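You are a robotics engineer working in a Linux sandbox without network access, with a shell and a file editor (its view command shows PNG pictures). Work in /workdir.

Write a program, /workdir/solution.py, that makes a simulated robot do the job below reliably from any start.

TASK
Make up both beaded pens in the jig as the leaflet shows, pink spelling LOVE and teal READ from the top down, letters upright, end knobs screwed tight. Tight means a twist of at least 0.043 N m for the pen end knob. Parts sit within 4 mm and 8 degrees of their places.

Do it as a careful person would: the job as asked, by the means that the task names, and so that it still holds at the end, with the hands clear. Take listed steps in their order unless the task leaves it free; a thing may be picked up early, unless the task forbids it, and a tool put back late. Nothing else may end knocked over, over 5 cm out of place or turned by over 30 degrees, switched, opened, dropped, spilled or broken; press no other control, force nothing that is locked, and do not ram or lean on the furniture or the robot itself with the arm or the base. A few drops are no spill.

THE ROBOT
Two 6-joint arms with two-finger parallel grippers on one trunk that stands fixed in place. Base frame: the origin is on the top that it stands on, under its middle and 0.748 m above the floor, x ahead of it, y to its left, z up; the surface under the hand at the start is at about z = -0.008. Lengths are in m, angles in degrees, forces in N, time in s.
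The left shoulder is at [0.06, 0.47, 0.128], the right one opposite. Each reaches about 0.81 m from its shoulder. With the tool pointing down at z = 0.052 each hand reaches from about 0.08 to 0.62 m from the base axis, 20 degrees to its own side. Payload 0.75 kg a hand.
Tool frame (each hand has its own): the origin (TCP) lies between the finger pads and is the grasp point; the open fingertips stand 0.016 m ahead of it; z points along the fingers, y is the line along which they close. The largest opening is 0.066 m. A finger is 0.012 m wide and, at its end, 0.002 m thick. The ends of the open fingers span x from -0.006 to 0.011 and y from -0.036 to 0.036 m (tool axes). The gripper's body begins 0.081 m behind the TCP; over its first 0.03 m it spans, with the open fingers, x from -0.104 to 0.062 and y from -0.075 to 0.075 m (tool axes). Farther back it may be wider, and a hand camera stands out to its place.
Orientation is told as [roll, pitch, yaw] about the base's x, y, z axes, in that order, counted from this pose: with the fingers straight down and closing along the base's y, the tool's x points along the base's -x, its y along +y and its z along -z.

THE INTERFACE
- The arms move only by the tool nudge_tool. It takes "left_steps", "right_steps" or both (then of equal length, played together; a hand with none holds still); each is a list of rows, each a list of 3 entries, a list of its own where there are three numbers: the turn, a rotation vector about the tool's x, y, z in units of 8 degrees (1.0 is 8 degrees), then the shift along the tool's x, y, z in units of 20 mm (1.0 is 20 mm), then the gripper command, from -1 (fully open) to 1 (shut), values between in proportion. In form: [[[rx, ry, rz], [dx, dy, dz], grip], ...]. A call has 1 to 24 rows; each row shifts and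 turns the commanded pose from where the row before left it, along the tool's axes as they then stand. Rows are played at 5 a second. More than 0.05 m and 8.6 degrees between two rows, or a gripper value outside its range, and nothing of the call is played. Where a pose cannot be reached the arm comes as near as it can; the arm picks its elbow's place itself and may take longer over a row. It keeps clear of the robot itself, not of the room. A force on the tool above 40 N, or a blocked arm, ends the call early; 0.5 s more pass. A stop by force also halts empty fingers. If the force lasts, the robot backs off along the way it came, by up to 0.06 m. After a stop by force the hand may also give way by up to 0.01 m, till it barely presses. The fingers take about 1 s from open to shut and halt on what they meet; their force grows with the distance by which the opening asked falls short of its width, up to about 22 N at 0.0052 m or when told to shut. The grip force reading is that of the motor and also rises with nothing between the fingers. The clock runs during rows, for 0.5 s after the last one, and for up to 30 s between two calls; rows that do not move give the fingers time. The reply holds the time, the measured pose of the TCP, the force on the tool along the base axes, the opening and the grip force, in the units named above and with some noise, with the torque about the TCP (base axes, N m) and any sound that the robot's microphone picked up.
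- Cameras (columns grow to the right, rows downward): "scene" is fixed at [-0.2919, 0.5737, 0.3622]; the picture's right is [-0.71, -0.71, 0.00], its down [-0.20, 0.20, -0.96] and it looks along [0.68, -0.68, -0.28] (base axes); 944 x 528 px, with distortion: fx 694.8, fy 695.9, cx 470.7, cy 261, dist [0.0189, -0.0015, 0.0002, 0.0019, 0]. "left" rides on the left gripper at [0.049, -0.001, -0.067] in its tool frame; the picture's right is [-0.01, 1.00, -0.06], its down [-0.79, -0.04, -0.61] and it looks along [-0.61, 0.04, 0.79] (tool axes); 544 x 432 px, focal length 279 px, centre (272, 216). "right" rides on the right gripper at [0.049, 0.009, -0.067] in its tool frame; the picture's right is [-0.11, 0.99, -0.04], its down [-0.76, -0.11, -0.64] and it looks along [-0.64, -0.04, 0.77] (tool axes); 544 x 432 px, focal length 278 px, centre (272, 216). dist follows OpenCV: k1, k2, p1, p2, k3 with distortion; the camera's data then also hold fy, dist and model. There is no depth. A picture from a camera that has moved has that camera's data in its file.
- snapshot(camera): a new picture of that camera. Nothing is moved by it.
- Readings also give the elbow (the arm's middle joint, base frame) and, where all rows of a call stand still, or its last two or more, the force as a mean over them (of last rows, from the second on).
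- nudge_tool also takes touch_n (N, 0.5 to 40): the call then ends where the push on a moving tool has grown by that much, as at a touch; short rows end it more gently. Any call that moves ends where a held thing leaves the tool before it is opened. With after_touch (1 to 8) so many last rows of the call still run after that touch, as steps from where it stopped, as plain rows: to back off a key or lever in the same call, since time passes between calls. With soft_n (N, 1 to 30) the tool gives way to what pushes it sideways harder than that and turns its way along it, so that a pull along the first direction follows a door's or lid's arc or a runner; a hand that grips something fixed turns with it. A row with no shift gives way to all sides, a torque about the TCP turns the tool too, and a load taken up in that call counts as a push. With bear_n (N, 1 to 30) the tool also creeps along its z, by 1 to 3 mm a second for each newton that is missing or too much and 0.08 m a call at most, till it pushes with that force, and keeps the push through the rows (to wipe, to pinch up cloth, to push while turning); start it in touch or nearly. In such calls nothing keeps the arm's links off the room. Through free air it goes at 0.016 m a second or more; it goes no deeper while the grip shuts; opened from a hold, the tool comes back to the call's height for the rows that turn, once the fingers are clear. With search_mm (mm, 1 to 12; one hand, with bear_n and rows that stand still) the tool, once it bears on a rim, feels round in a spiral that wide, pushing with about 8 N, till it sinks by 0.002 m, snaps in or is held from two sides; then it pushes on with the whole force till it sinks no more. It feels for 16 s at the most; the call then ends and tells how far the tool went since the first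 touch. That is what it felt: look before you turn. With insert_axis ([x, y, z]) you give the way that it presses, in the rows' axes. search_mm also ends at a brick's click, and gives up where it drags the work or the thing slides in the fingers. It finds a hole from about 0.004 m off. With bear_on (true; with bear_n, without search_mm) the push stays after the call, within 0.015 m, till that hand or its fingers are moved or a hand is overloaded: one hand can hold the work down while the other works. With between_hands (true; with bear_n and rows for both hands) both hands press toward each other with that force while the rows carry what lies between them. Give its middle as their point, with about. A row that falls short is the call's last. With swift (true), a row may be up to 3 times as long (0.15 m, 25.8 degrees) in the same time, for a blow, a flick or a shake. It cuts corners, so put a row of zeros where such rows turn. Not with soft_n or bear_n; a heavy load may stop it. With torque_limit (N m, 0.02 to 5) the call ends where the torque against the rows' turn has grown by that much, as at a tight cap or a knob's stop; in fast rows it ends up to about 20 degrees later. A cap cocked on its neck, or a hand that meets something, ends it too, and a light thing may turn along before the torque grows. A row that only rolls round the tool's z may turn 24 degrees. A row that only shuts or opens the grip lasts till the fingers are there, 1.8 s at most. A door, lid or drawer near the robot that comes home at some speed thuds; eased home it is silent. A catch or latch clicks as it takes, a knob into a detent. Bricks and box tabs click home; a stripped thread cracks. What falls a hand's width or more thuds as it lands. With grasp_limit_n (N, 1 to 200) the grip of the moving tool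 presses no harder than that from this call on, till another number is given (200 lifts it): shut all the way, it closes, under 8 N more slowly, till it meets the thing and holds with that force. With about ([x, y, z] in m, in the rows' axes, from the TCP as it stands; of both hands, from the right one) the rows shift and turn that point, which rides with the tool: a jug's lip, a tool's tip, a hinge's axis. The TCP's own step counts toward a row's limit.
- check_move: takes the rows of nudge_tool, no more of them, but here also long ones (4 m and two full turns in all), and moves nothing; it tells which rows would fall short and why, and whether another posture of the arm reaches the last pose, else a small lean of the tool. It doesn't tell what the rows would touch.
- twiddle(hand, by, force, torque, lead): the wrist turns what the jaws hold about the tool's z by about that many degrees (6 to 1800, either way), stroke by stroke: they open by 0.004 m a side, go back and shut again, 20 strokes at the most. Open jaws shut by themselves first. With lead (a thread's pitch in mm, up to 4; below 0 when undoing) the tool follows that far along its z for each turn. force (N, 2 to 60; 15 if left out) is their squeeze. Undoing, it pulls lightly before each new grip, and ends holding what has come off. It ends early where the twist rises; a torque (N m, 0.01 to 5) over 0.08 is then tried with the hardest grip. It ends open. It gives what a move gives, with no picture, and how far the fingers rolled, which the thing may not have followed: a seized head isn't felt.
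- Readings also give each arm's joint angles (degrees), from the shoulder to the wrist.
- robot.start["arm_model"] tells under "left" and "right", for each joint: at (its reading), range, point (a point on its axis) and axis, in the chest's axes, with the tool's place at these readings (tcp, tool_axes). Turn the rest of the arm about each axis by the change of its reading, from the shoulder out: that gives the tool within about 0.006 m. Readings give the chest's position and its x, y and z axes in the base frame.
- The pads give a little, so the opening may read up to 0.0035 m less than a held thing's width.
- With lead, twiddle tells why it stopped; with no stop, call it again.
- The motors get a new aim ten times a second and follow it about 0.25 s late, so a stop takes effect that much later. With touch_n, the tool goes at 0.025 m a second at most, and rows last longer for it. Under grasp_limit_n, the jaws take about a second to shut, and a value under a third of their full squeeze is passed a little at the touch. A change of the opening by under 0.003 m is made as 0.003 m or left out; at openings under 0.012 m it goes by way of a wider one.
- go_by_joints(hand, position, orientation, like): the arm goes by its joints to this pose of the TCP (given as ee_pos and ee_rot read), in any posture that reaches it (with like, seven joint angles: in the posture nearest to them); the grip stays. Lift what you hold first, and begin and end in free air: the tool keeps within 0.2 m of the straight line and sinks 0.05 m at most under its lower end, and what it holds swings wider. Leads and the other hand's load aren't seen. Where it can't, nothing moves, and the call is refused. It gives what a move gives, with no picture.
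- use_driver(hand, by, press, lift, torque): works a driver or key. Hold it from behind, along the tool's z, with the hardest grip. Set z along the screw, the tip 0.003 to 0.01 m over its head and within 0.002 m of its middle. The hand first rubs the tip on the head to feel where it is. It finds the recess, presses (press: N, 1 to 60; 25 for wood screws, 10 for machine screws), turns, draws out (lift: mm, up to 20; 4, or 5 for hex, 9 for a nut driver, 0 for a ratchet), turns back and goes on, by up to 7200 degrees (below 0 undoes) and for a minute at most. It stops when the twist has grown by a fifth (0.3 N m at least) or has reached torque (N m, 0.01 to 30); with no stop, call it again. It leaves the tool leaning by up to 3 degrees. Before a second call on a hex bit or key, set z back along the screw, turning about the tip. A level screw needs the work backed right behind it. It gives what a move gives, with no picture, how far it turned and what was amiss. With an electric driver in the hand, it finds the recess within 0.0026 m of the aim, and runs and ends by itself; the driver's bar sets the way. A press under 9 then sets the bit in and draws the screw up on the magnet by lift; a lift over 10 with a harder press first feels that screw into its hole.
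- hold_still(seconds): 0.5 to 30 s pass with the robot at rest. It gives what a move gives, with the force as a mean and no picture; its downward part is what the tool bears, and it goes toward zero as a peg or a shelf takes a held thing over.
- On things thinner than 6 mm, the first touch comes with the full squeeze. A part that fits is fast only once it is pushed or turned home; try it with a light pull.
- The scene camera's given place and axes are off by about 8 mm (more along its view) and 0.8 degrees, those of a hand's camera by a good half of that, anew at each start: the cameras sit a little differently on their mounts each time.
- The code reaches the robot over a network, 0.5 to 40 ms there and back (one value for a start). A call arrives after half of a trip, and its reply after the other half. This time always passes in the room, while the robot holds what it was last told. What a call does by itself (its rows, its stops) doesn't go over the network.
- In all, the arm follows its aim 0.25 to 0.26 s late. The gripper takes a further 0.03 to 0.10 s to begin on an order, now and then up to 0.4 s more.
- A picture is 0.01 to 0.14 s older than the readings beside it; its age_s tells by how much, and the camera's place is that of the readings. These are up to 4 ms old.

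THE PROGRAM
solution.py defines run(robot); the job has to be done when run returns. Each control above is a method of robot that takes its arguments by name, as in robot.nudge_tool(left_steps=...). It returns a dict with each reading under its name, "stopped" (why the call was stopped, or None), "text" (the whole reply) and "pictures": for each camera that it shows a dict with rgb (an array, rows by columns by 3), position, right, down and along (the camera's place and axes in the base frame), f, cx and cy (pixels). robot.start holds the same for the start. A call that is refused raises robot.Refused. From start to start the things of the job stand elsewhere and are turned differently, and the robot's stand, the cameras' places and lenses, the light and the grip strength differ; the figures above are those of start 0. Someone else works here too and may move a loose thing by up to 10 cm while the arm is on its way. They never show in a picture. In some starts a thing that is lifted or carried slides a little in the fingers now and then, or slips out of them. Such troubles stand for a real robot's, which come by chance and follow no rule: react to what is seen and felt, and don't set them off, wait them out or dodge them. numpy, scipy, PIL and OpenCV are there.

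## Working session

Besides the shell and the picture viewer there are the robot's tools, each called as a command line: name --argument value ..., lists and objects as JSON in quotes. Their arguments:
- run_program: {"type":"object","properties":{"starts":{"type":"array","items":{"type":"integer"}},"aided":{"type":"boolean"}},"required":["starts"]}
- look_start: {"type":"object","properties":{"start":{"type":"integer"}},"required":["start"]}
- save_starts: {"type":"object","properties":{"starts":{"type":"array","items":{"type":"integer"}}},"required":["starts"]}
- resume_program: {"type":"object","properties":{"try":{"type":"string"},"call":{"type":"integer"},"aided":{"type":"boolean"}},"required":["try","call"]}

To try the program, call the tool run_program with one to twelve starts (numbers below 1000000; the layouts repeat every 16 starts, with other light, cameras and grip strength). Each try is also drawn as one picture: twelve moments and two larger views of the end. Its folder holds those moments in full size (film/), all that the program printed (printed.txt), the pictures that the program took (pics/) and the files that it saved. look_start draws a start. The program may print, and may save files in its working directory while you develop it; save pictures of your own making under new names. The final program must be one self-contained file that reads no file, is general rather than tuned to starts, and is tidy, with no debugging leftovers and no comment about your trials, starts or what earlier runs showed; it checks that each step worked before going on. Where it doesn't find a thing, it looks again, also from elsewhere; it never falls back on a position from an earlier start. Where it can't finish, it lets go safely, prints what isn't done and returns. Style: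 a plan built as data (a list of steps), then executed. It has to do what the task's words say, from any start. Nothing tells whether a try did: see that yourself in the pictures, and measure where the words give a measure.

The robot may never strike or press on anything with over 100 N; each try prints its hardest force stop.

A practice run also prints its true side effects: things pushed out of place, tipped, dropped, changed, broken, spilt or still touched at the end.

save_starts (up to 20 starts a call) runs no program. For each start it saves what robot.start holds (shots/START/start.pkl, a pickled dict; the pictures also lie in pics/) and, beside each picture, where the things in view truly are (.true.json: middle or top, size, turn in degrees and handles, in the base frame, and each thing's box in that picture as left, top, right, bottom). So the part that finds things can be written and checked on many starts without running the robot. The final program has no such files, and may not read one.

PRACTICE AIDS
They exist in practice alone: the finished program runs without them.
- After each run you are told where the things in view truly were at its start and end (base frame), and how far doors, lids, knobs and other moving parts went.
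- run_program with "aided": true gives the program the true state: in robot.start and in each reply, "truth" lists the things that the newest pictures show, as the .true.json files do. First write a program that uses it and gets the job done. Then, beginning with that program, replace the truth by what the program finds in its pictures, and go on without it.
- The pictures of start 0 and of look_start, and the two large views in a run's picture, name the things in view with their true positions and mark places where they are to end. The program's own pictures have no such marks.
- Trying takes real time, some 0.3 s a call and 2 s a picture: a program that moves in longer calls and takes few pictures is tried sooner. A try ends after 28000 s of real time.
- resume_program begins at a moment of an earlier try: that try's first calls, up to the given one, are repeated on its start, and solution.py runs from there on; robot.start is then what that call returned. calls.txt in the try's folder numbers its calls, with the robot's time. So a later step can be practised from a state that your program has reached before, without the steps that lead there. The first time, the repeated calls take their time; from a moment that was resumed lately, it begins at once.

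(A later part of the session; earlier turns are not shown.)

```bash
cd /workdir && cat src/60_bench.py src/65_table.py
```

```text
# ---------------------------------------------------------------- the bench

SURVEY = [(0.1, 0.22), (0.24, 0.1), (0.38, 0.13), (0.4, 0.33), (0.26, 0.3), (0.22, 0.44)]
REST_JOINTS = DEG * np.array([-12, -38, 112, 0, 100, 0])
CLUTTER = 0.032        # nothing loose on the table is higher than this
FRONT = 0.46           # the leaflets stand beyond this, or beyond a part that lies there
BERTH = 0.015          # the room that a free move keeps


def spread_out(postures, count):
    """Indices of so many postures that differ the most, in the order of a short tour."""
    apart = norm((postures[:, None] - postures) * [3, 2, 2, 1, 1.5, 0.7], axis=-1)
    chosen = [0]
    while len(chosen) < min(count, len(postures)):
        chosen.append(int(apart[chosen].min(0).argmax()))
    tour = [chosen.pop(0)]
    while chosen:
        tour.append(chosen.pop(int(apart[tour[-1], chosen].argmin())))
    return tour


def gap_between(moving, fixed):
    """The least distance between two sets of balls, for each posture of the first."""
    distances = norm(moving[0][..., None, :] - fixed[0], axis=-1)
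    return (distances - moving[1][:, None] - fixed[1]).min((-2, -1))


class Bench:
    """Both arms and the fixed things round them; moves the arms clear of all that."""

    def __init__(self, robot):
        self.robot = robot
        self.arms = [Arm(robot, hand) for hand in SIDE]
        self.jig, self.level, self.size = None, 0.0, 1.0
        self.open_places = [np.zeros(3)]
        self.tops = dict.fromkeys(SOCKET_Y, SOCKET_TOP)

    def other(self, arm):
        return self.arms[1 - self.arms.index(arm)]

    def socket(self, paint, height=0.0):
        """A point on a socket's axis, at a nominal height above the table."""
        return carry(self.jig, np.array([0, SOCKET_Y[paint], height]))

    def jig_gap(self, points, astride=None):
        """How far points are from the jig and its pens, but for the pen that is named."""
        if self.jig is None:
            return np.ones(points.shape[:-1])
        local = carry(inv(self.jig), points)
        gaps = [norm(local - np.clip(local, *PLATE), axis=-1)]
        for paint, top in self.tops.items():
            aside = norm(local[..., :2] - [0, SOCKET_Y[paint]], axis=-1)
            for radius, height in ((SOCKET_RADIUS, SOCKET_TOP), (10 * MM, top * (paint != astride))):
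                gaps.append(np.hypot(np.maximum(aside - radius, 0),
                                     np.maximum(local[..., 2] - height, 0)))
        return self.size * np.min(gaps, 0)

    def room(self, arm, q, floor=CLUTTER, things=None, opening=None, astride=None):
        """The least distance of the arm in these postures from table, leaflet, jig and robot.

        things are further balls to keep off; astride names a pen that is between the fingers.
        """
        middles, radii = arm.balls(q, opening)
        x, y, z = np.moveaxis(middles, -1, 0)
        front = np.max([place[0] + 0.035 - 0.4 * abs(y - place[1]) for place in self.open_places], 0)
        gaps = [z - self.level - floor, np.hypot(x, y) - np.where(z < 0.14, 0.07, 0.03),
                np.maximum(0.92 * (np.maximum(front, FRONT) + 0.4 * z - x), z - 0.26),
                self.jig_gap(middles, astride)]
        others = filter(None, (things, self.other(arm).balls(REST_JOINTS)))
        return np.min([(np.min(gaps, 0) - radii).min(-1)]
                      + [gap_between((middles, radii), balls) for balls in others], 0)

    def can_be(self, arm, pose, berth=BERTH, **limits):
        """Whether an arm takes a pose with room round it and without being stretched out."""
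        q = arm.joints_for(pose)
        return joint_room(q) > 0 and q[2] > 42 * DEG and self.room(arm, q, **limits) > berth

    def leg(self, arm, start, end, ends):
        """Postures from one to another, closer together where room is short, and the room to spare.

        Less room is asked for near the two postures at the ends of the whole way.
        """
        path = np.linspace(start, end, 3 + int(abs(end - start).max() / (1.5 * DEG)))
        room = self.room(arm, path)
        apart = norm((forward(arm.hand, path)[:, None] - forward(arm.hand, ends))[..., :3, 3], axis=-1)
        needed = np.minimum(self.room(arm, ends) - 2 * MM + 0.08 * apart, 8 * MM).min(1)
        strides = norm(np.diff(arm.balls(path)[0], axis=0), axis=-1).max(1)
        rows = np.r_[0, np.cumsum(strides / np.clip(0.8 * room[1:], 0.005, 0.04))]
        at = np.interp(np.linspace(0, rows[-1], int(rows[-1]) + 2)[1:], rows,
                       np.linspace(0, 1, len(path)))
        return list(start + np.outer(at, end - start)), (room - needed).min()

    def route(self, arm, goal):
        """The quickest of some ways to a posture that come no nearer to things than they must."""
        def ways_out(q):
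            pose = arm.pose_at(q)
            raised = [q - DEG * np.array([0, up, -up / 2, 0, 0, 0]) for up in (8, 18, 32)]
            raised += [arm.joints_for(shift(up * EZ) @ pose @ shift(-back * EZ))
                       for up, back in ((0.05, 0), (0.13, 0), (0, 0.06), (0.08, 0.08))]
            return [q] + [high for high in raised if joint_room(high) > min(joint_room(q), 0) - 3 * DEG]

        ends = np.array([arm.q, goal])
        firsts = [(q, self.leg(arm, arm.q, q, ends)) for q in ways_out(arm.q)]
        lasts = [(q, self.leg(arm, q, goal, ends)) for q in ways_out(goal)]
        for over in ([], [np.r_[q[0], REST_JOINTS[1:3], q[3:]] for q in ends]):
            ways = []
            for (out, first), (back, last) in itertools.product(firsts, lasts):
                if min(first[1], last[1]) > 0:
                    stops = [out, *over, back]
                    legs = [first, *(self.leg(arm, a, b, ends) for a, b in zip(stops, stops[1:])), last]
                    if min(spare for _, spare in legs) > 0:
                        ways.append([q for path, _ in legs for q in path])
            if ways:
                return min(ways, key=len)
        raise Trouble(f"no clear way for the {arm.hand} arm")

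    def back_off(self, arm):
        """Raises an arm that is close to something, leaning its tool where the reach ends."""
        for _ in range(8):
            if self.room(arm, arm.q) > 2 * MM:
                return
            higher = shift(0.015 * EZ) @ arm.pose
            arm.follow([arm.joints_for(higher) if arm.reaches(higher) else arm.q - 1.5 * DEG * np.eye(6)[1]], 0.008)

    def go(self, arm, pose, opening=None):
        """Takes an arm to a pose, with its fingers as narrow as may be; the other one makes way."""
        self.rest(self.other(arm))
        if opening and opening < arm.opening:
            arm.grip(opening)
        arm.follow(self.route(arm, arm.joints_for(pose)))
        if opening and opening > arm.opening:
            arm.grip(opening)

    def rest(self, arm):
        if abs(arm.q - REST_JOINTS).max() > 4 * DEG:
            arm.follow(self.route(arm, REST_JOINTS))

    def sweep(self, arm, aside=(0, 0)):
        """Views of the arm's half of the table, taken as they are asked for."""
        for x, y in np.add(SURVEY, aside):
            for lean in (0, 15, 30):
                pose = hand_pose([x, y * SIDE[arm.hand], 0.22], 0, lean * DEG)
                if self.can_be(arm, pose, opening=FULL_OPENING):
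                    self.go(arm, pose, FULL_OPENING)
                    yield arm.look()
                    break

    def set_camera(self, arm):
        for view in self.sweep(arm):
            arm.grip(0.03)
            narrow = arm.look()
            arm.grip(FULL_OPENING)
            if fit_mount(arm, [view, narrow]) > 0.75:
                return
        raise Trouble(f"the {arm.hand} camera does not show its fingers")

    def circle_jig(self, arm, middle):
        """Views of the jig from very different postures."""
        for distances in ((0.19, 0.25), (0.3, 0.36)):
            poses = [arm.aimed_at(middle, distance, arm.bearing(middle) + aside * DEG, lean * DEG,
                                  roll * DEG)
                     for distance in distances for aside in (0, -45, 45)
                     for lean in (20, 0, -15, 38) for roll in (0, -60, 60, -110, 110)]
            poses = [pose for pose in poses if self.can_be(arm, pose, 0.035)]
            if len(poses) > 5:
                break
        views = []
        for i in spread_out(np.array([arm.joints_for(pose) for pose in poses]), 11) if poses else ():
            self.go(arm, poses[i])
            views.append(arm.look())
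        return views

    def calibrate(self):
        """Finds the jig and sets both arms by it; gives the views of the table taken on the way."""
        def spotted(views):
            matches = [(view, *spot_jig(view, self.jig)) for view in views]
            return [(view, inv(view.pose) @ jig)
                    for view, share, jig in sorted(matches, key=lambda m: -m[1]) if share > 0.5]

        for arm in self.arms:
            self.set_camera(arm)
        for aside in ((0, 0), (0.04, 0.07), (-0.03, -0.08)):
            survey = [view for arm in self.arms[::-1] for view in self.sweep(arm, aside)]
            seen = spotted(survey)
            if seen:
                break
        else:
            raise Trouble("the jig was not found")
        self.jig = seen[0][0].pose @ seen[0][1]
        views = [view for view, _ in seen]
        for arm in self.arms:
            views += self.circle_jig(arm, self.jig[:3, 3] + 0.02 * EZ)
        for _ in range(2):
            seen = spotted(views)
            fit = fit_arms(seen)
            self.jig, self.level, self.size = jig_pose(fit.x), fit.x[2], fit.x[4]
        if len(seen) < 6 or fit.share() < 0.5:
            raise Trouble("the views of the jig do not agree")
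        DBG("calib", [sum(v.arm is a for v, _ in seen) for a in self.arms], fit.share(), fit.x[:5], fit.spread[:5] * 1000)
        return survey


# ---------------------------------------------------------------- the loose parts

LOOKALIKES = {Kind("knob", "gold"): (Kind("bead", "yellow", "A"), Kind("bead", "orange", "O"))}
SURE = {"bead": 0.68, "knob": 0.74, "barrel": 0.55}     # the mark that close views must give
PLATE_SPOTS = MM * np.array([[0, 0, 21], [20, 68, 21], [20, -68, 21]])


@dataclass(eq=False)
class Part:
    kind: Kind
    pose: np.ndarray
    mark: float

    @property
    def place(self):
        return self.pose[:3, 3]

    def balls(self, pose=None):
        """Middles and radii of balls that cover the part."""
        pen = [(z, 7 if abs(z) < 40 else 3) for z in range(-48, 105, 10)]
        heights, radii = MM * np.array(pen if self.kind.form == "barrel" else [(0, 10.5)]).T
        return carry(self.pose if pose is None else pose, np.outer(heights, EZ)), radii

    def gap(self, point):
        middles, radii = self.balls()
        return (norm(middles[:, :2] - point[:2], axis=1) - radii).min()


class Table:
    """Keeps track of the parts that are still to be used."""

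    def __init__(self, bench, kinds):
        self.bench, self.kinds = bench, list(kinds)
        self.overview, self.parts, self.doubtful = [], [], []

    def level_under(self, place):
        """The height of the jig's plate if a place is over it, else that of the table."""
        local = carry(inv(self.bench.jig), place)
        on_plate = np.array_equal(local[:2], np.clip(local, *PLATE)[:2])
        return self.bench.level + on_plate * self.bench.size * PLATE[1, 2]

    def scene(self, view, place=np.zeros(3)):
        """A view with the mask of where the jig leaves what lies level with a place in sight."""
        jig, tops = self.bench.jig, self.bench.tops
        hulls = [carry(jig, PLATE_HULL)] * int(self.level_under(place) == self.bench.level)
        for paint, y in SOCKET_Y.items():
            pen = prism_corners(polygon(14 * MM, 6), SOCKET_TOP, tops[paint])
            hulls += [carry(jig @ shift(y * EY), hull) for hull in (SOCKET_HULL, pen)]
        return view, view.clear(hulls)

    def survey(self, views, tilts=(0,)):
        """Lists what looks like the parts; the surest kinds claim their places first."""
        self.overview = scenes = [self.scene(view) for view in views]
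        self.parts, self.doubtful = [], []
        for kind in sorted(dict.fromkeys(self.kinds), key=lambda k: (k.paint == "white", k.form == "knob")):
            found = []
            for mark, pose in sightings(scenes, kind, self.bench.level, self.bench.size, tilts):
                if mark > 0.35 and all(part.gap(pose[:3, 3]) > 3 * MM for part in self.parts):
                    found.append(Part(kind, pose, mark))
                    share = self.measure(found[-1], showing(scenes, kind, pose) or scenes)
                    astray = max(norm(pose[:3, 3] - self.bench.jig[:3, 3]) - 0.35, 0)
                    found[-1].mark = 0.6 * mark + 0.4 * share - astray
            found.sort(key=lambda part: -part.mark)
            self.parts += found[:self.kinds.count(kind)]
            self.doubtful += found[self.kinds.count(kind):]

    def measure(self, part, scenes):
        """Sets a part's pose by its edges in some views; gives the share of them that is found."""
        sights = [sight_of(view, part.kind, clear) for view, clear in scenes]
        if part.kind.form != "barrel":
            sigma = [4, 4, 0.5, 0.1, 0.1, 10 if part.kind.form == "bead" or on_side(part.pose) else 0.1]
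            part.pose, fit = fit_pose(sights, part.pose, sigma, reaches=(5, 4, 3, 3, 2, 2))
            return fit.share()
        part.pose, fit = fit_pose(sights, part.pose, [5, 5, 5, 1, 6, 0.1], part.pose, (8, 6, 4, 3, 2, 2))
        part.pose = max((part.pose, part.pose @ turn("y", np.pi)),
                        key=lambda pen: find_rod_end(scenes, pen, 0.06, np.full(3, 2 * MM))[1])
        return fit.share()

    def things(self, but=None):
        balls = [part.balls() for part in self.parts if part is not but]
        return [np.concatenate(column) for column in zip(*balls)] if balls else None

    def outlooks(self, place):
        """Cost, arm, tool pose and ray of the ways to see a place aslant and past the jig."""
        bench = self.bench
        for arm, distance, lean, aside in itertools.product(
                bench.arms, (0.16, 0.2, 0.25), (20, 35, 5, -10), range(-90, 91, 30)):
            pose = arm.aimed_at(place, distance, arm.bearing(place) + aside * DEG, lean * DEG)
            if bench.can_be(arm, pose, 0.01, opening=0.05):
                ray = pose[:3, :3] @ GAZE
                past = bench.jig_gap(place - np.outer(np.arange(0.02, distance, 0.005), ray)).min()
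                cost = (max(12 - past / MM, 0) + 50 * distance + abs(lean - 23) / 10
                        + abs(aside) / 90 + 5 * norm(place - shoulder(arm.hand)))
                yield cost, arm, pose, ray

    def look_at(self, place):
        """Two scenes of a place, from different sides where that can be done."""
        def cost(pair):
            apart = angle_between(pair[0][3], pair[1][3])
            return pair[0][0] + pair[1][0] - 12 * min(apart, 30 * DEG)

        pairs = [pair for pair in itertools.combinations_with_replacement(self.outlooks(place), 2)
                 if pair[0][1] is pair[1][1]]
        scenes = []
        for _, arm, pose, _ in min(pairs, default=(), key=cost):
            self.bench.go(arm, pose, 0.05)
            scenes.append(self.scene(arm.look(), place))
        return scenes

    def examine(self, kind, pose, scenes):
        """The way of lying at about this place that agrees best with close views."""
        scenes, place, ways = showing(scenes, kind, pose) or scenes, pose[:3, 3], []
        for tilt in {"barrel": (0,), "bead": (0, 90), "knob": (0, 90, 180)}[kind.form]:
            poses = [pose] if kind.form == "barrel" else list(
                ways_to_lie(kind, place, self.level_under(place), self.bench.size, (tilt,)))
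            rough = max((judge(view, kind, poses, clear, 4 * MM) for view, clear in scenes),
                        key=lambda result: result[0])
            part = Part(kind, rough[1], 0)
            share = self.measure(part, scenes)
            for flip in (0, np.pi)[:1 + (kind.form == "bead")]:
                way = part.pose @ turn("x", flip)
                alike = np.mean([judge(view, kind, [way], clear, MM)[0] for view, clear in scenes])
                mark = 0.7 * alike + 0.3 * share - 0.04 * (tilt_of(way) > 45 * DEG)
                if kind.form == "bead":
                    mark = 0.5 * mark + 0.5 * reading(scenes, kind, way)
                DBG("  examine", kind, round(tilt_of(way) / DEG), part.place, alike, share, mark) if mark > 0.7 or tilt + flip == 0 else 0
                ways.append(Part(kind, way, mark))
        return max(ways, key=lambda part: part.mark)

    def confirm(self, kind, place):
        """The part of a kind that close views show at or near a place, or None."""
        scenes, level = self.look_at(place), self.level_under(place)
        found = sightings(scenes, kind, level, self.bench.size, (0, 90))
        found.sort(key=lambda sighting: max(norm(sighting[1][:3, 3] - place), 0.025))
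        for mark, pose in found:
            if mark > 0.42 and self.level_under(pose[:3, 3]) == level:
                part = self.examine(kind, pose, scenes)
                rivals = [self.examine(rival, pose, scenes) for rival in LOOKALIKES.get(kind, ())]
                DBG("confirm", kind, part.place, tilt_of(part.pose) / DEG, part.mark, [r.mark for r in rivals])
                if part.mark > SURE[kind.form] and all(rival.mark < 0.68 for rival in rivals):
                    return part
        return None

    def places_to_look(self, kind, order):
        """Where a part was last seen, then whatever looks like it on the table, and the jig."""
        for aside in (None, (0, 0), (0.04, 0.07), (-0.04, -0.08)):
            if aside:
                views = [view for arm in self.bench.arms for view in self.bench.sweep(arm, aside)]
                self.survey(views, (0, 90))
            for guess in (sorted((part for part in self.parts if part.kind == kind), key=order)
                          + [part for part in self.doubtful if part.kind == kind][:4]):
                yield guess.place
                for known in (self.parts, self.doubtful):
                    known[:] = [part for part in known if part is not guess]
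            if aside:
                yield from carry(self.bench.jig, PLATE_SPOTS)

    def find(self, kind, order):
        """Looks for a part of a kind; of like parts, that with the lowest order comes first."""
        for place in self.places_to_look(kind, order):
            part = self.confirm(kind, place)
            if part:
                self.parts = [other for other in self.parts if other.gap(part.place) > 0
                              and not (other.kind == kind and other.gap(place) < 0)] + [part]
                self.bench.open_places.append(part.place.copy())
                return part
        raise Trouble(f"the {kind} was not found")

    def bare(self, spot, scenes):
        """Whether these views show nothing but table round a spot."""
        grid = spot + np.c_[np.mgrid[-32:33:1.5, -32:33:1.5].reshape(2, -1).T * MM, np.zeros(44 ** 2)]
        busy = []
        for view, clear in scenes:
            pixels = view.pixels(grid)
            if sample(clear, pixels).mean() > 0.9:
                slope = norm([sample(image, pixels) for image in view.slopes], axis=(0, 2))
                busy.append(np.mean(slope > 0.08 * np.median(sample(view.rgb, pixels))))
        return min(busy, default=1) < 0.004

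    def free_spots(self):
        """Places to put a part down, those that both arms reach first."""
        bench = self.bench
        spots = [np.array([x, y, bench.level]) for x in np.arange(0.16, 0.41, 0.04)
                 for y in np.arange(-0.32, 0.33, 0.04)]
        for spot in sorted(spots, key=lambda spot: norm(spot - [0.2, bench.jig[1, 3] / 4, 0])):
            local = carry(inv(bench.jig), spot)
            if (norm(local - np.clip(local, *PLATE)) > 0.06
                    and all(part.gap(spot) > 0.035 for part in self.parts) and self.bare(spot, self.overview)):
                yield spot
```

```bash
cd /workdir && cat src/70_hands.py
```

```text
# ---------------------------------------------------------------- taking and holding

GAP = 0.026            # the opening with which a part is taken and left
FLATS = 11.75 * MM     # a smaller opening holds a barrel by its flats, not by its corners
EASY = 12              # the strain up to which a hold is used without looking for another way
LEANS = {"bead": (25, 35, 15, 42, 5, -15, -30), "knob": (15, 25, 5, 35, 42, -15, -30),
         "barrel": (-30, -36, -20, -10, 5)}
# Opening and offset along the pads (mm), skew and sideways cant (degrees), and what a pinch costs.
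PINCHES = [(26, 0, 0, 0, 0), (21, 0, 0, 0, 2), (21, 2.5, 0, 0, 4), (21, -2.5, 0, 0, 4),
           (23, 0, 15, 0, 6), (23, 0, -15, 0, 6)]
ROUGH_PINCHES = [(21 + min(abs(skew), 30) / 6 + abs(cant) / 8, 0, skew, cant,
                  4 + (abs(skew) + abs(cant)) / 7)
                 for skew in (0, 15, -15, 30, -30, 45) for cant in (0, 15, -15, 28, -28)]


def grasps(part, rough):
    """Ways to pinch a resting part: tool pose, the part's pose once pinched, opening and cost."""
    form, size = part.kind.form, norm(part.pose[:3, 2])
    along = heading_of(part.pose[:, 2 if on_side(part.pose) else 0])
    step = {"bead": 90, "knob": 30, "barrel": 360}[form]
    if on_side(part.pose):
        step = max(step, 180) // (1 + rough)
    point = part.place - 2 * MM * EZ * (form != "bead")
    for opening, offset, skew, cant, cost in PINCHES + ROUGH_PINCHES * rough:
        if skew and form != "bead":
            continue
        aligned = shift(part.place) @ turn("z", skew * DEG) @ shift(-part.place) @ part.pose
        for rank, lean in enumerate(LEANS[form]):
            for heading in along + DEG * (skew + np.arange(0, 360, step)):
                tool = (shift(point) @ turn("z", heading) @ turn("x", cant * DEG)
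                        @ hand_pose(offset * MM * EX, 0, lean * DEG))
                yield tool, part.pose if rough else aligned, opening * MM * size, cost + 0.4 * rank


@dataclass
class Target:
    """Where a part is to go."""
    goals: object           # gives the part's possible poses there for its pose in the hand
    rise: float             # the height from which it is lowered
    pen: str = None         # the pen that the fingers then straddle
    rough: bool = False     # whether any pinch will do, however the part sits in it


@dataclass
class Hold:
    """A part in a hand (or to be taken by it), with the pose at which it is to be left."""
    arm: Arm
    part: Part
    opening: float
    grasp: np.ndarray       # the tool's pose in the resting part's frame
    in_hand: np.ndarray     # the part's pose in the tool's frame
    target: Target
    goal: np.ndarray
    strain: float
    lodges: float = -np.inf     # below this height the part is on a rod or in a socket
    by_flats: bool = False      # whether a barrel has rolled off its corners in the fingers

    @property
    def pose(self):
        return self.arm.pose @ self.in_hand

    @property
    def firm(self):
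        return 9 * MM < self.arm.width < (22 if self.target.rough else 18) * MM

    def tool_for(self, pose, rise=0.0):
        return shift(rise * EZ) @ pose @ inv(self.in_hand)


class Hands:
    """Chooses an arm and a grasp for a part, takes it and keeps an eye on it."""

    def __init__(self, bench, table):
        self.bench, self.table, self.hold = bench, table, None
        self.failed_grasps = []

    def strain(self, arm, poses, things, opening=GAP, astride=None):
        """How awkward these tool poses are for an arm; infinite where one can't be taken."""
        postures = []
        for pose in poses:
            postures.append(arm.joints_for(pose))
            if joint_room(postures[-1]) < 1 * DEG:
                return np.inf
        room = self.bench.room(arm, np.array(postures), -2 * MM, things, opening, astride).min()
        if room < -1 * MM:
            return np.inf
        stretch = max(60 * DEG - min(q[2] for q in postures), 0)
        return (8 * MM / (room + 1.5 * MM) + 20 * DEG / min(map(joint_room, postures))
                + 6 * stretch + abs(postures[0][3]) + 0.3 * abs(postures[0][5]))

    def strain_at(self, arm, tool, target, things=None):
        """The strain of coming down to a tool pose at a target and drawing back from it."""
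        poses = [shift(target.rise * EZ) @ tool, tool, tool @ shift(-target.rise * EZ)]
        return self.strain(arm, poses, things, GAP, target.pen)

    def easiest_goal(self, arm, in_hand, target, things):
        """The strain and pose of the best way for a part so held to come down on a target."""
        choices = [(self.strain_at(arm, goal @ inv(in_hand), target, things), goal)
                   for goal in target.goals(in_hand)]
        return min([(np.inf, None)] + choices, key=lambda choice: choice[0])

    def choose(self, part, target, limit=np.inf):
        """The easiest hold that brings a part to a target, or None."""
        things, best = self.table.things(but=part), None
        for grasp, arm in itertools.product(grasps(part, target.rough), self.bench.arms):
            tool, pinched, opening, cost = grasp
            if cost < limit:
                cost += 5 * sum(norm(pose_error(tool, failed) / np.repeat([8 * MM, 20 * DEG], 3)) < 1
                                for failed in self.failed_grasps)
                way_in = [tool @ shift(-back * EZ) for back in (0, 0.012, 0.025, 0.05)]
                cost += self.strain(arm, way_in + [shift(0.012 * EZ) @ tool], things, opening)
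            if cost < limit:
                in_hand = inv(tool) @ pinched
                strain, goal = self.easiest_goal(arm, in_hand, target, things)
                if cost + strain < limit:
                    limit = cost + strain
                    best = Hold(arm, part, opening, inv(part.pose) @ tool, in_hand, target, goal, limit)
        return best

    def put_down_at(self, spot, part):
        """The target of leaving a part at a spot: upright, or on its side if it is upside down."""
        wanted = 90 * DEG * (part.kind.form == "barrel" or tilt_of(part.pose) > 135 * DEG)

        def goals(in_hand):
            lean = min(DEG * np.arange(-34, 45, 2), key=lambda lean: abs(
                tilt_of(hand_pose(spot, 0, lean) @ in_hand) - wanted))
            for heading in DEG * np.arange(0, 360, 30):
                pose = hand_pose(spot, heading, lean) @ in_hand
                pose[2, 3] += spot[2] - carry(pose, part.kind.shape.corners)[:, 2].min()
                if abs(tilt_of(pose) - wanted) < 17 * DEG:
                    yield pose

        return Target(goals, 0.04)

    def moved_to(self, spot, part):
        """The target of leaving a part at a spot the way up that it is."""
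        goals = turn("z", DEG * np.arange(0, 360, 30)) @ part.pose
        goals[:, :3, 3] = spot - (part.kind.shape.corners @ part.pose[2, :3]).min() * EZ
        return Target(lambda in_hand: goals, 0.04, rough=True)

    def can_lift(self, part, limit, rough=False):
        return self.choose(part, Target(lambda _: [part.pose], 0.012, rough=rough), limit) is not None

    def choose_relay(self, part, target, limit=np.inf):
        """A hold that moves a part to a spot from where it can go to its target, or None."""
        fallback, spots = None, list(itertools.islice(self.table.free_spots(), 25))
        for spot in spots * self.can_lift(part, min(2 * limit, 25)):
            hold = self.choose(part, self.put_down_at(spot, part), limit)
            if hold:
                heading = heading_of(hold.tool_for(hold.goal)[:, 1])
                upright = lying(part.kind, spot, heading, 0, spot[2], self.bench.size)
                left = Part(part.kind, hold.goal if on_side(hold.goal) else upright, 1)
                if self.choose(left, target, EASY):
                    return hold
            fallback = fallback or hold
        for spot in spots * (not fallback and self.can_lift(part, 2 * limit, rough=True)):
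            fallback = fallback or self.choose(part, self.moved_to(spot, part), limit)
        return fallback

    def take(self, hold):
        """Closes in on a part, looking as it goes, and lifts it."""
        arm, part = hold.arm, hold.part
        DBG("take", part.kind, arm.hand, hold.opening, arm.joints_for(part.pose @ hold.grasp) / DEG, arm.joints_for(hold.tool_for(hold.goal)) / DEG, hold.strain)
        self.failed_grasps.append(part.pose @ hold.grasp)
        self.bench.go(arm, part.pose @ hold.grasp @ shift(-0.05 * EZ), hold.opening)
        scenes = []
        for back in (0.022, 0):
            view, clear = self.table.scene(arm.look(), part.place)
            if showing([(view, clear)], part.kind, part.pose):
                mark, pose = judge(view, part.kind, [part.pose], clear, 8 * MM)
                if mark < 0.45:
                    raise Trouble(f"the {part.kind} is no longer where it was")
                part.pose = pose
                scenes.append((view, clear))
                self.table.measure(part, scenes)
                DBG("  close in", mark, part.place)
            tool = part.pose @ hold.grasp @ shift(-back * EZ)
            arm.slide(tool @ shift(-3 * MM * EZ))
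            arm.settle(tool, *((1.5 * MM, 3 * MM) if back else (0.8 * MM, 1 * MM)))
        self.hold = hold
        arm.grip(0, grasp_limit_n=200)
        hold.in_hand = inv(arm.pose) @ tool @ hold.in_hand
        hold.in_hand[1, 3] = 0
        self.table.parts.remove(part)
        arm.load = np.c_[part.balls(hold.in_hand)]
        self.feel(hold)
        arm.slide(shift(0.012 * EZ) @ arm.pose, 0.008)
        arm.slide(arm.pose @ shift(-0.045 * EZ))
        self.watch(hold, fresh=True)
        self.failed_grasps.pop()

    def feel(self, hold):
        if not hold.firm:
            raise Trouble(f"the {hold.part.kind} is not in the fingers")
        hold.part.pose = hold.pose

    def watch(self, hold, view=None, fresh=False):
        """Measures how the part sits in the fingers now; tells whether it has slid."""
        self.feel(hold)
        if hold.target.rough:
            return False
        arm, kind = hold.arm, hold.part.kind
        rolled = kind.form == "barrel" and hold.by_flats != (arm.width < FLATS * self.bench.size)
        if rolled:
            hold.in_hand, hold.by_flats = hold.in_hand @ turn("z", 30 * DEG), not hold.by_flats
        view = view or arm.look()
        clear, before, tool = view.clear(), hold.pose, arm.pose
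        pivot = frame(before[:3, 3], before[:3, 2], np.cross(tool[:3, 1], before[:3, 2]))
        sway, least = (2, 1 * DEG) if kind.form == "barrel" else (0.1, 4 * DEG)

        def fitted(swing):
            swung = pivot @ turn("y", swing * DEG) @ inv(pivot) @ before
            _, found = match_part(view, kind, [swung], clear, 8 * MM, level=False)
            return fit_pose([sight_of(view, kind, clear)], found, [1, 0.5, 1, sway, 5, 0.01], pivot,
                            (6, 4, 3, 2, 2), before)

        pose, fit = fitted(0)
        if fit.share() < 0.65:
            pose, fit = max(map(fitted, (0, -8, 8, -18, 18, -30, 30)),
                            key=lambda result: result[1].share())
        moved, ray = pose_error(pose, before), unit(before[:3, 3] - view.pose[:3, 3])
        slid = rolled or norm(np.cross(moved[:3], ray)) > 0.4 * MM or norm(moved[3:]) > least
        DBG("  watch", "SLID" * int(slid), "ROLLED" * int(rolled), arm.width / MM, fit.share(), hold.in_hand[:3, 3] / MM, tool[:3, :3].T @ moved[:3] / MM, tool[:3, :3].T @ moved[3:] / DEG) if slid or fresh or fit.share() < 0.6 else 0
        if fit.share() > 0.35 and (slid or fresh):
            hold.in_hand = inv(tool) @ pose
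        if rolled or not arm.reaches(hold.tool_for(hold.goal, hold.target.rise)):
            hold.goal = self.easiest_goal(arm, hold.in_hand, hold.target, self.table.things())[1]
        if hold.goal is None or (hold.target.pen and fit.share() < 0.35):
            raise Trouble(f"the {kind} sits badly in the fingers")
        return slid

    def lower(self, hold, goal, stride, push=6):
        """Lowers the part to a pose unless it bears on something; gives how far it stays short."""
        arm, start = hold.arm, hold.pose[:3, 3] - goal[:3, 3]
        free, slack = arm.force[2], np.r_[0.4 * MM, 0.4 * MM, 1 * MM, np.full(3, 1 * DEG)]
        DBG; trace = []
        for _ in range(6 + int(2 * start[2] / stride)):
            short = hold.pose[2, 3] - goal[2, 3]
            DBG; trace.append(f"{short / MM:.1f}/{norm(hold.pose[:2, 3] - goal[:2, 3] - start[:2] * short / start[2]) / MM:.1f}/{arm.force[2] - free:.0f}")
            if short < 0.6 * MM or arm.force[2] - free > push:
                break
            arm.correct(hold.tool_for(shift(start * max(short - stride, 0) / start[2]) @ goal), slack)
        DBG("  lower", *trace)
        self.feel(hold)
        return hold.pose[2, 3] - goal[2, 3]

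    def let_go(self, hold):
        self.hold, hold.arm.load = None, hold.arm.load[:0]
        hold.arm.grip(GAP)

    def release(self, hold, back):
        self.let_go(hold)
        hold.arm.slide(hold.arm.pose @ shift(-back * EZ), 0.01)

    def put_down(self, hold):
        """Leaves the held part on the table at its goal."""
        self.bench.go(hold.arm, hold.tool_for(hold.goal, 0.04))
        self.watch(hold)
        hold.arm.slide(hold.tool_for(hold.goal, 6 * MM), 0.01)
        self.lower(hold, hold.goal, 2 * MM)
        self.table.parts.append(hold.part)
        self.release(hold, 0.05)

    def relay(self, part, target, limit=np.inf):
        """Moves a part to a handier spot; tells whether that could be done within a strain."""
        hold = self.choose_relay(part, target, limit)
        if hold:
            self.take(hold)
            self.put_down(hold)
        return hold is not None

    def fetch(self, kind, target):
        """Takes a part so that it can go to a target, first moving it if that is easier."""
        for _ in range(5):
            part = self.table.find(kind, lambda part: self.choose(part, target, EASY) is None)
            hold = self.choose(part, target)
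            strain = hold.strain if hold else np.inf
            if strain < EASY or not self.relay(part, target, strain - 5):
                break
        else:
            hold = None
        if not hold:
            raise Trouble(f"no hand gets at the {kind} the right way")
        self.take(hold)
        return hold

    def recover(self):
        """Frees the working arm and lays down what it holds, or notes where that has fallen."""
        hold, bench = self.hold, self.bench
        if hold and not (hold.firm and hold.pose[2, 3] > hold.lodges):
            self.let_go(hold)
            hold.part.pose = lying(hold.part.kind, hold.pose[:3, 3], 0, 0, bench.level, bench.size)
            self.table.doubtful.insert(0, hold.part)
        for arm in bench.arms:
            bench.back_off(arm)
        if self.hold:
            for leave, spot in itertools.product((self.put_down_at, self.moved_to),
                                                 self.table.free_spots()):
                target = leave(spot, hold.part)
                _, goal = self.easiest_goal(hold.arm, hold.in_hand, target, self.table.things())
                if goal is not None:
                    hold.target, hold.goal, hold.lodges = target, goal, -np.inf
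                    return self.put_down(hold)
            raise Trouble(f"there is no room to lay the {hold.part.kind} down")
```

```bash
cd /workdir && cat src/80_job.py; cat tools/dbg.py
```

```text
# ---------------------------------------------------------------- the steps of the job

@dataclass(frozen=True)
class Step:
    action: str
    kind: Kind
    pen: str
    height: float           # of the part's middle above the table when it is in place, nominal

    def __str__(self):
        what = "beads" if self.action == "square" else self.kind
        return f"{self.action} the {what} ({self.pen} pen)"


WORDS = {"pink": [("red", "L"), ("orange", "O"), ("purple", "V"), ("white", "E")],
         "teal": [("blue", "R"), ("white", "E"), ("yellow", "A"), ("green", "D")]}
STACK = PEN_SEAT + COLLAR_END
BARRELS = [Step("seat", Kind("barrel", pen), pen, PEN_SEAT) for pen in WORDS]
BEADS = [Step("thread", Kind("bead", *WORDS[pen][3 - row]), pen, STACK + (row + 0.5) * BEAD_EDGE)
         for row in range(4) for pen in WORDS]
KNOBS = [Step("start", Kind("knob", "gold"), pen, STACK + 4 * BEAD_EDGE + KNOB_HEIGHT / 2)
         for pen in WORDS]
PLAN = ([replace(step, action="free") for step in BEADS + KNOBS] + BARRELS + BEADS
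        + [replace(step, action=action) for step in KNOBS for action in ("start", "tighten")]
        + [replace(step, action="square") for step in BARRELS])

TIGHT = 0.043          # N m
WIDE_GAP = 0.03        # the opening that passes beads however they are turned
SOCKET_PLAY = 6 * DEG  # how far tightening turns a pen clockwise in its socket
ATTEMPTS = 6


class Job:
    """Carries out the steps; each action raises Trouble unless its result has been checked."""

    def __init__(self, robot):
        self.bench = Bench(robot)
        self.table = Table(self.bench, [step.kind for step in BARRELS + BEADS + KNOBS])
        self.hands = Hands(self.bench, self.table)
        self.begun = set()

    def prepare(self):
        self.table.survey(self.bench.calibrate())

    def carry_out(self, step):
        fetches = step.action in ("seat", "thread", "start")
        action = self.fit if fetches else getattr(self, step.action)
        for _ in range(ATTEMPTS):
            try:
                self.hands.recover()
                return action(step)
            except Trouble as trouble:
                print(f"{step}: {trouble}")
                DBG("TROUBLE", step, trouble)
        if step.action != "free":
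            raise Trouble(f"could not {step}")

    def on_axis(self, pen, height):
        """The upright pose on a socket's axis, at a nominal height above the table."""
        return self.bench.jig @ shift([0, SOCKET_Y[pen], height])

    def target(self, step):
        turns, rise = {"barrel": (6, 0.06), "bead": (4, PEN_SEAT + ROD_END - step.height + 0.024),
                       "knob": (12, 0.025)}[step.kind.form]
        goals = self.on_axis(step.pen, step.height) @ turn("z", np.arange(turns) * 2 * np.pi / turns)
        return Target(lambda in_hand: goals, rise, step.pen)

    def free(self, step):
        """Moves a part out of a place where no hand would get at it well once the pens stand."""
        def boxed_in(part, limit):
            tops, self.bench.tops = self.bench.tops, dict.fromkeys(SOCKET_Y, PEN_TOP)
            self.bench.open_places.append(part.place.copy())
            stuck = self.bench.jig_gap(part.place) < 0.08 and not self.hands.can_lift(part, limit)
            self.bench.tops = tops
            self.bench.open_places.pop()
            return stuck

        if any(part.kind == step.kind and boxed_in(part, 7) for part in self.table.parts):
            part = self.table.find(step.kind, lambda part: (not boxed_in(part, EASY), not boxed_in(part, 7)))
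            if boxed_in(part, EASY):
                self.hands.relay(part, self.target(step))

    def fit(self, step):
        """Fetches a step's part and brings it to its place, unless it already got there."""
        if step not in self.begun or not self.in_place(step):
            hold = self.hands.fetch(step.kind, self.target(step))
            self.begun.add(step)
            getattr(self, step.action)(hold, step)
            if not self.in_place(step):
                raise Trouble("it is not seen in its place")
        self.table.kinds.remove(step.kind)

    def seat(self, hold, step):
        hands, bench = self.hands, self.bench
        bench.tops[step.pen] = SOCKET_TOP
        for _ in range(3):
            bench.go(hold.arm, hold.tool_for(hold.goal, 0.06))
            if not hands.watch(hold):
                break
        for rise in (0.05, 0.03):
            hold.arm.slide(hold.tool_for(hold.goal, rise), 0.008)
            hands.watch(hold, hold.arm.settle(hold.tool_for(hold.goal, rise), 1 * MM))
        hold.lodges = hold.goal[2, 3] + 17 * MM
        hands.lower(hold, shift(5 * MM * EZ) @ hold.goal, 5 * MM)
        if hold.pose[2, 3] > hold.lodges:
            raise Trouble("it does not go into its socket")
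        hands.release(hold, 0.06)

    def sight_rod(self, hold, pen, length):
        """Finds the end of a standing pen's rod from three places, with a part in the hand."""
        arm, seated = hold.arm, self.on_axis(pen, PEN_SEAT)
        above = carry(seated, ROD_END * EZ) + 0.028 * EZ
        working = hold.tool_for(hold.goal, above[2] - hold.goal[2, 3])
        leaning = [hand_pose(above, arm.bearing(above) + aside * DEG, 40 * DEG) for aside in (0, -30, 30)]
        for pose in [working] * int(working[2, 0] < -0.2) + leaning:
            places = [pose @ shift(aside * EY) for aside in (-0.035, 0.035, 0)]
            if all(self.bench.can_be(arm, place, 1 * MM) for place in places):
                break
        else:
            raise Trouble(f"no place from which to see the {pen} rod")
        scenes = []
        self.bench.go(arm, places[0])
        for place in places:
            arm.slide(place)
            view = arm.look()
            self.hands.watch(hold, view)
            scenes.append((view, view.clear([carry(hold.pose, hold.part.kind.shape.corners)])))
        end, mark = find_rod_end(scenes, seated, length, MM * np.array([8, 8, 1.5]))
        DBG("  rod", (end - carry(seated, ROD_END * EZ)) / MM, mark)
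        if mark < 0.3:
            raise Trouble(f"the end of the {pen} rod is not seen")
        return end

    def put_on_rod(self, hold, step, depth):
        """Lowers a held part over the end of a rod, by so much or till it bears there."""
        hands, arm = self.hands, hold.arm
        foot = -step.kind.shape.corners[:, 2].min()
        for _ in range(4):
            end = self.sight_rod(hold, step.pen, min(PEN_SEAT + ROD_END - step.height + foot - 4 * MM, 0.025))
            touching = shift(end + self.bench.size * foot * EZ - hold.goal[:3, 3]) @ hold.goal
            self.bench.go(arm, hold.tool_for(touching, 18 * MM))
            hands.watch(hold)
            arm.slide(hold.tool_for(touching, 6 * MM), 0.008)
            for _ in range(3):
                if not hands.watch(hold, arm.settle(hold.tool_for(touching, 2.5 * MM), 0.4 * MM, 1 * MM)):
                    break
            hold.lodges = touching[2, 3] - 0.4 * depth
            hands.lower(hold, shift(-depth * EZ) @ touching, 2 * MM, 5)
            hands.watch(hold)
            if hold.pose[2, 3] < hold.lodges:
                return
            DBG("  MISSED", (touching - hold.pose)[2, 3] / MM)
            arm.slide(shift(0.02 * EZ) @ arm.pose, 0.008)
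        raise Trouble("it does not go onto the rod")

    def thread(self, hold, step):
        self.put_on_rod(hold, step, 7 * MM)
        self.hands.lower(hold, shift(1 * MM * EZ) @ hold.goal, 6 * MM)
        self.hands.release(hold, hold.target.rise)

    def start(self, hold, step):
        self.put_on_rod(hold, step, 6 * MM)
        hold.arm.follow(self.stroke(hold.arm, hold.arm.pose, step)[1][:24], 0.008)
        self.hands.release(hold, 0.03)

    def views_of(self, step):
        """Scenes of a step's place from different sides, taken as they are asked for."""
        bench, place, rays = self.bench, self.on_axis(step.pen, step.height)[:3, 3], []
        bench.tops[step.pen] = PEN_TOP
        sockets = [carry(self.on_axis(pen, 0), SOCKET_HULL) for pen in SOCKET_Y]
        arms = sorted(bench.arms, key=lambda arm: -abs(arm.q - REST_JOINTS).max())
        for arm, distance, lean, aside in itertools.product(
                arms, (0.16, 0.2, 0.25), (35, 45, 25), (0, -30, 30, -60, 60)):
            outlook = arm.aimed_at(place, distance, arm.bearing(place) + aside * DEG, lean * DEG)
            ray = outlook[:3, :3] @ GAZE
            line_of_sight = place - np.outer(np.arange(0.03, distance, 0.005), ray)
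            if (len(rays) < 5 and all(angle_between(ray, other) > 20 * DEG for other in rays)
                    and bench.can_be(arm, outlook, 8 * MM, opening=0.05)
                    and bench.jig_gap(line_of_sight, step.pen).min() > 6 * MM):
                bench.go(arm, outlook, 0.05)
                view = arm.look()
                rays.append(ray)
                yield view, view.clear(sockets)

    def in_place(self, step):
        """Whether a step's part is seen on its pen or in its socket."""
        poses = self.on_axis(step.pen, step.height) @ turn("z", DEG * np.arange(0, 90, 15))
        for view, clear in self.views_of(step):
            mark, seen = match_part(view, step.kind, poses, clear, 6 * MM, level=False)
            legible = step.kind.form != "bead" or reading([(view, clear)], step.kind, seen) > 0.74
            DBG("  check", mark, legible, (seen - poses[0])[:3, 3] / MM)
            if mark > 0.52 and legible:
                return True
        return False

    def stroke(self, arm, tool, step):
        """The postures in which an arm turns a tool pose clockwise about a pen, as far as it can."""
        axis = shift(self.on_axis(step.pen, 0)[:3, 3])
        halves = []
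        for way in (1, -1):
            halves.append([arm.joints_for(tool)])
            for angle in way * DEG * np.arange(7, 360, 7):
                q = arm.joints_for(axis @ turn("z", angle) @ inv(axis) @ tool)
                if (joint_room(q) < 4 * DEG or q[2] < 45 * DEG or abs(q - halves[-1][-1]).max() > 30 * DEG
                        or self.bench.room(arm, q, opening=GAP, astride=step.pen) < 8 * MM):
                    break
                halves[-1].append(q)
        return halves[0][::-1], halves[1][1:]

    def tighten(self, step):
        """Turns the knob till the fingers, whose squeeze is limited, slip on it at enough twist."""
        tips = self.on_axis(step.pen, step.height - 1.5 * MM)[:3, 3]
        ways = [(arm, lean, sum(self.stroke(arm, hand_pose(tips, arm.bearing(tips), lean * DEG), step), []))
                for arm in self.bench.arms for lean in (0, 8, 15, 22, 29, 36)]
        arm, lean, path = max(ways, key=lambda way: len(way[2]) - 0.2 * way[1])
        DBG("  strokes", arm.hand, lean, len(path))
        start, squeeze = arm.pose_at(path[0]), 16
        self.bench.go(arm, arm.pose_at(path[len(path) // 2]) @ shift(-0.025 * EZ), GAP)
        arm.slide(arm.pose_at(path[len(path) // 2]), 0.008)
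        idle, done, at, proofs = arm.twist(25), 0, len(path) // 2, 0
        while proofs < 2:
            if done > 4000:
                raise Trouble("it does not get tight")
            arm.follow(path[at::-1])
            arm.settle(start, 1 * MM, 1 * MM)
            arm.grip(0, grasp_limit_n=squeeze)
            at = 0
            for stretch in np.array_split(path[1:], 1 + len(path) // (8 if proofs else 13)):
                arm.follow(stretch)
                at, done = at + len(stretch), done + 7 * len(stretch)
                twist = arm.twist(4) - idle
                if twist > 0.03:
                    twist = (twist + 2 * (arm.twist(8) - idle)) / 3
                DBG("  turned", done, twist, arm.width / MM, arm.force, (carry(arm.pose, TIPS) - tips) / MM)
                if twist > 0.03:
                    break
            arm.grip(GAP)
            if twist > 1.3 * TIGHT:
                proofs += 1
            else:
                squeeze = min(squeeze + 2, 24) if twist > 0.03 else 16
        arm.follow(path[at:len(path) // 2:-1 if at > len(path) // 2 else 1])
        arm.slide(arm.pose @ shift(-0.025 * EZ), 0.01)

    def pinch(self, arm, tools):
        """Squares a threaded bead to the first tool pose; tells whether one pinch did that.

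        A bead that jams on its corners is taken in the second pose and turned clockwise.
        """
        for tool in (tools[0], *[tools[1]] * 4):
            arm.slide(tool, 0.008)
            arm.settle(tool, 0.7 * MM, 1 * MM)
            arm.grip(0, grasp_limit_n=200)
            jammed = arm.width > 1.05 * BEAD_EDGE * self.bench.size
            DBG("  pinch", arm.width / MM / self.bench.size, arm.force, yaws(self.bench, arm))
            if tool is tools[1]:
                arm.slide(tools[0], 0.008)
            arm.grip(WIDE_GAP)
            if not jammed:
                return tool is tools[0]
        raise Trouble("a bead does not turn")

    def square(self, step):
        """Pinches a pen's beads from the bottom up till two rounds find them all square."""
        rows = [self.on_axis(step.pen, bead.height - 4 * MM)[:3, 3]
                for bead in BEADS if bead.pen == step.pen]
        ways = []
        for arm, lean, side in itertools.product(self.bench.arms, (35, 45, 25, 15), range(4)):
            heading = heading_of(self.bench.jig[:, 0]) + side * 90 * DEG - SOCKET_PLAY / 3
            tools = [[hand_pose(row, heading + swing * DEG, lean * DEG) for swing in (0, 25)]
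                     for row in rows]
            away = tools[-1][0] @ shift(-0.04 * EZ)
            strain = self.hands.strain(arm, sum(tools, [away]), None, WIDE_GAP, step.pen)
            ways.append((strain + 0.1 * abs(lean - 38), arm, tools, away))
        strain, arm, tools, away = min(ways, key=lambda way: way[0])
        DBG("  square", arm.hand, strain)
        if strain == np.inf:
            raise Trouble("no hand gets at them")
        self.bench.go(arm, away, WIDE_GAP)
        arm.slide(tools[-1][0], 0.008)
        rounds = []
        while rounds[-2:] != [True, True] and len(rounds) < 8:
            rounds.append(all([self.pinch(arm, pair) for pair in tools]))
        arm.slide(away, 0.008)
        DBG("  squared", yaws(self.bench, arm))
        if not rounds[-1]:
            raise Trouble("they do not stay square")

    def withdraw(self):
        """Lays down what is still held and takes both hands clear, as far as that can be done."""
        for move, *arms in [(self.hands.recover,)] + [(self.bench.rest, arm) for arm in self.bench.arms]:
            try:
                move(*arms)
            except Trouble as trouble:
                print(f"While withdrawing: {trouble}.")


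def run(robot):
    job, to_do = Job(robot), list(PLAN)
    try:
        job.prepare()
        while to_do:
            DBG("STEP", len(PLAN) - len(to_do), to_do[0]); save_job(job, len(PLAN) - len(to_do))
            job.carry_out(to_do[0])
            to_do.pop(0)
    except Trouble as trouble:
        print(f"Giving up: {trouble}.")
    job.withdraw()
    for step in to_do:
        print(f"Not done: {step}")

import pickle,time
np.set_printoptions(suppress=True,linewidth=200,precision=3)
REC=[None]
def _f(a):
    if isinstance(a,(float,np.floating)): return f'{a:.3f}'.rstrip('0')
    if isinstance(a,np.ndarray): return '['+' '.join(_f(x) for x in a.ravel().astype(float))+']'
    if isinstance(a,(list,tuple)): return '('+' '.join(_f(x) for x in a)+')'
    return str(a)
def DBG(*a): print(f'#{len(REC[0].log)-1 if REC[0] else 0}',*[_f(x) for x in a],file=open('dbg.txt','a'))
class Rec:
    def __init__(s,robot):
        s.robot=robot;s.start=robot.start;s.Refused=robot.Refused;s.log=[];REC[0]=s;s.truth=[];s.add('start',{},robot.start)
    def add(s,name,kw,r):
        d={k:v for k,v in r.items() if k!='pictures'}
        d['pictures']={c:{k:v for k,v in p.items() if k!='rgb'} for c,p in r.get('pictures',{}).items()}
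        if r.get('pictures') and 'truth' in r: s.truth=r['truth']
        s.log.append((name,dict(kw),d))
    def __getattr__(s,name):
        def f(**kw):
            r=getattr(s.robot,name)(**kw);s.add(name,kw,r)
            if r['stopped']: DBG('STOP',name,r['stopped'])
            return r
        return f
    def save(s): pickle.dump(s.log,open('log.pkl','wb'))
def TR(name): return [t for t in REC[0].truth if name in t['name']]
def dump(b,name='state.pkl',**more):
    pickle.dump(dict(arms=[{k:v for k,v in a.__dict__.items() if k not in('robot','reply')} for a in b.arms],jig=b.jig,level=b.level,size=b.size,call=len(REC[0].log)-1,**more),open(name,'wb'))
LET=dict(red='L',orange='O',purple='V',white='E',blue='R',yellow='A',green='D')
KINDS=[Kind('barrel','pink'),Kind('barrel','teal')]+[Kind('bead',c,l) for c,l in LET.items()]+[Kind('bead','white','E')]+[Kind('knob','gold')]*2
def TT(name):
    for t in TR(name): DBG('TRUE',t['name'],np.array(t['centre']),t['yaw'],t['tilt'],t['foot_top_z'])
def observe(b,a,p,d=.14):
    o=b.other(a);o.opening=FULL_OPENING
    for dist in (d,d+.05,d+.12):
      for lean in (60,50,40):
        for dh in (0,-30,30):
            g=o.aimed_at(p,dist,o.bearing(p)+dh*DEG,lean*DEG)
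            if b.can_be(o,g,.03,things=a.balls(a.q)): b.go(o,g);return o.look()
def save_all(b,tb,name='state.pkl',**more):
    dump(b,name,parts=[(p.kind.__dict__,p.pose,p.mark) for p in tb.parts],tops=b.tops,**more);DBG('SAVED',name)
def restore(robot,d,name='state.pkl'):
    st=pickle.load(open(f'/workdir/runs/{d}/{name}','rb'));b=Bench(robot)
    for a,v in zip(b.arms,st['arms']):
        a.__dict__.update({k:x for k,x in v.items() if k not in('q','width')})
    b.jig,b.level,b.size,b.tops=st['jig'],st['level'],st['size'],st['tops']
    tb=Table(b,KINDS);tb.parts=[Part(Kind(**k),p,m) for k,p,m in st['parts']]
    return b,tb,st
def save_job(job,n):
    b,tb=job.bench,job.table
    dump(b,f's{n}.pkl',parts=[(p.kind.__dict__,p.pose,p.mark) for p in tb.parts],doubtful=[(p.kind.__dict__,p.pose,p.mark) for p in tb.doubtful],tops=b.tops,open_places=b.open_places,kinds=[k.__dict__ for k in tb.kinds])
def restore_job(robot,d,n):
    st=pickle.load(open(f'/workdir/runs/{d}/s{n}.pkl','rb'));job=Job(robot);b,tb=job.bench,job.table
    for a,v in zip(b.arms,st['arms']):
        a.__dict__.update({k:x for k,x in v.items() if k not in('q','width')})
    b.jig,b.level,b.size,b.tops,b.open_places=st['jig'],st['level'],st['size'],st['tops'],st['open_places']
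    tb.parts=[Part(Kind(**k),p,m) for k,p,m in st['parts']];tb.doubtful=[Part(Kind(**k),p,m) for k,p,m in st['doubtful']];tb.kinds=[Kind(**k) for k in st['kinds']]
    return job
def resume(robot,d,n,stop=99,sweep=False):
    job=restore_job(robot,d,n);b,tb=job.bench,job.table
    if sweep: tb.overview=[tb.scene(v) for a in b.arms for v in b.sweep(a)]
    for i,step in list(enumerate(PLAN))[n:stop]:
        DBG("STEP",i,step);save_job(job,i);job.carry_out(step)
    job.withdraw();return job
def yaws(b,a):
    if 'truth' not in b.robot.start: return ''
    jy=heading_of(b.jig[:,0])/DEG;a.look();pen=min(SOCKET_Y,key=lambda p:norm(b.socket(p)[:2]-carry(a.pose,TIPS+.02*EZ)[:2]))
    T=sorted([t for t in REC[0].truth if norm(np.array(t['centre'][:2])-b.socket(pen)[:2])<.02],key=lambda t:t['centre'][2])
    return ' '.join(f"{t['name'][:3]}:{wrap(t['yaw']-jy-30*('barrel' in t['name']),60 if 'barrel' in t['name'] else 90):.0f}" for t in T)
```

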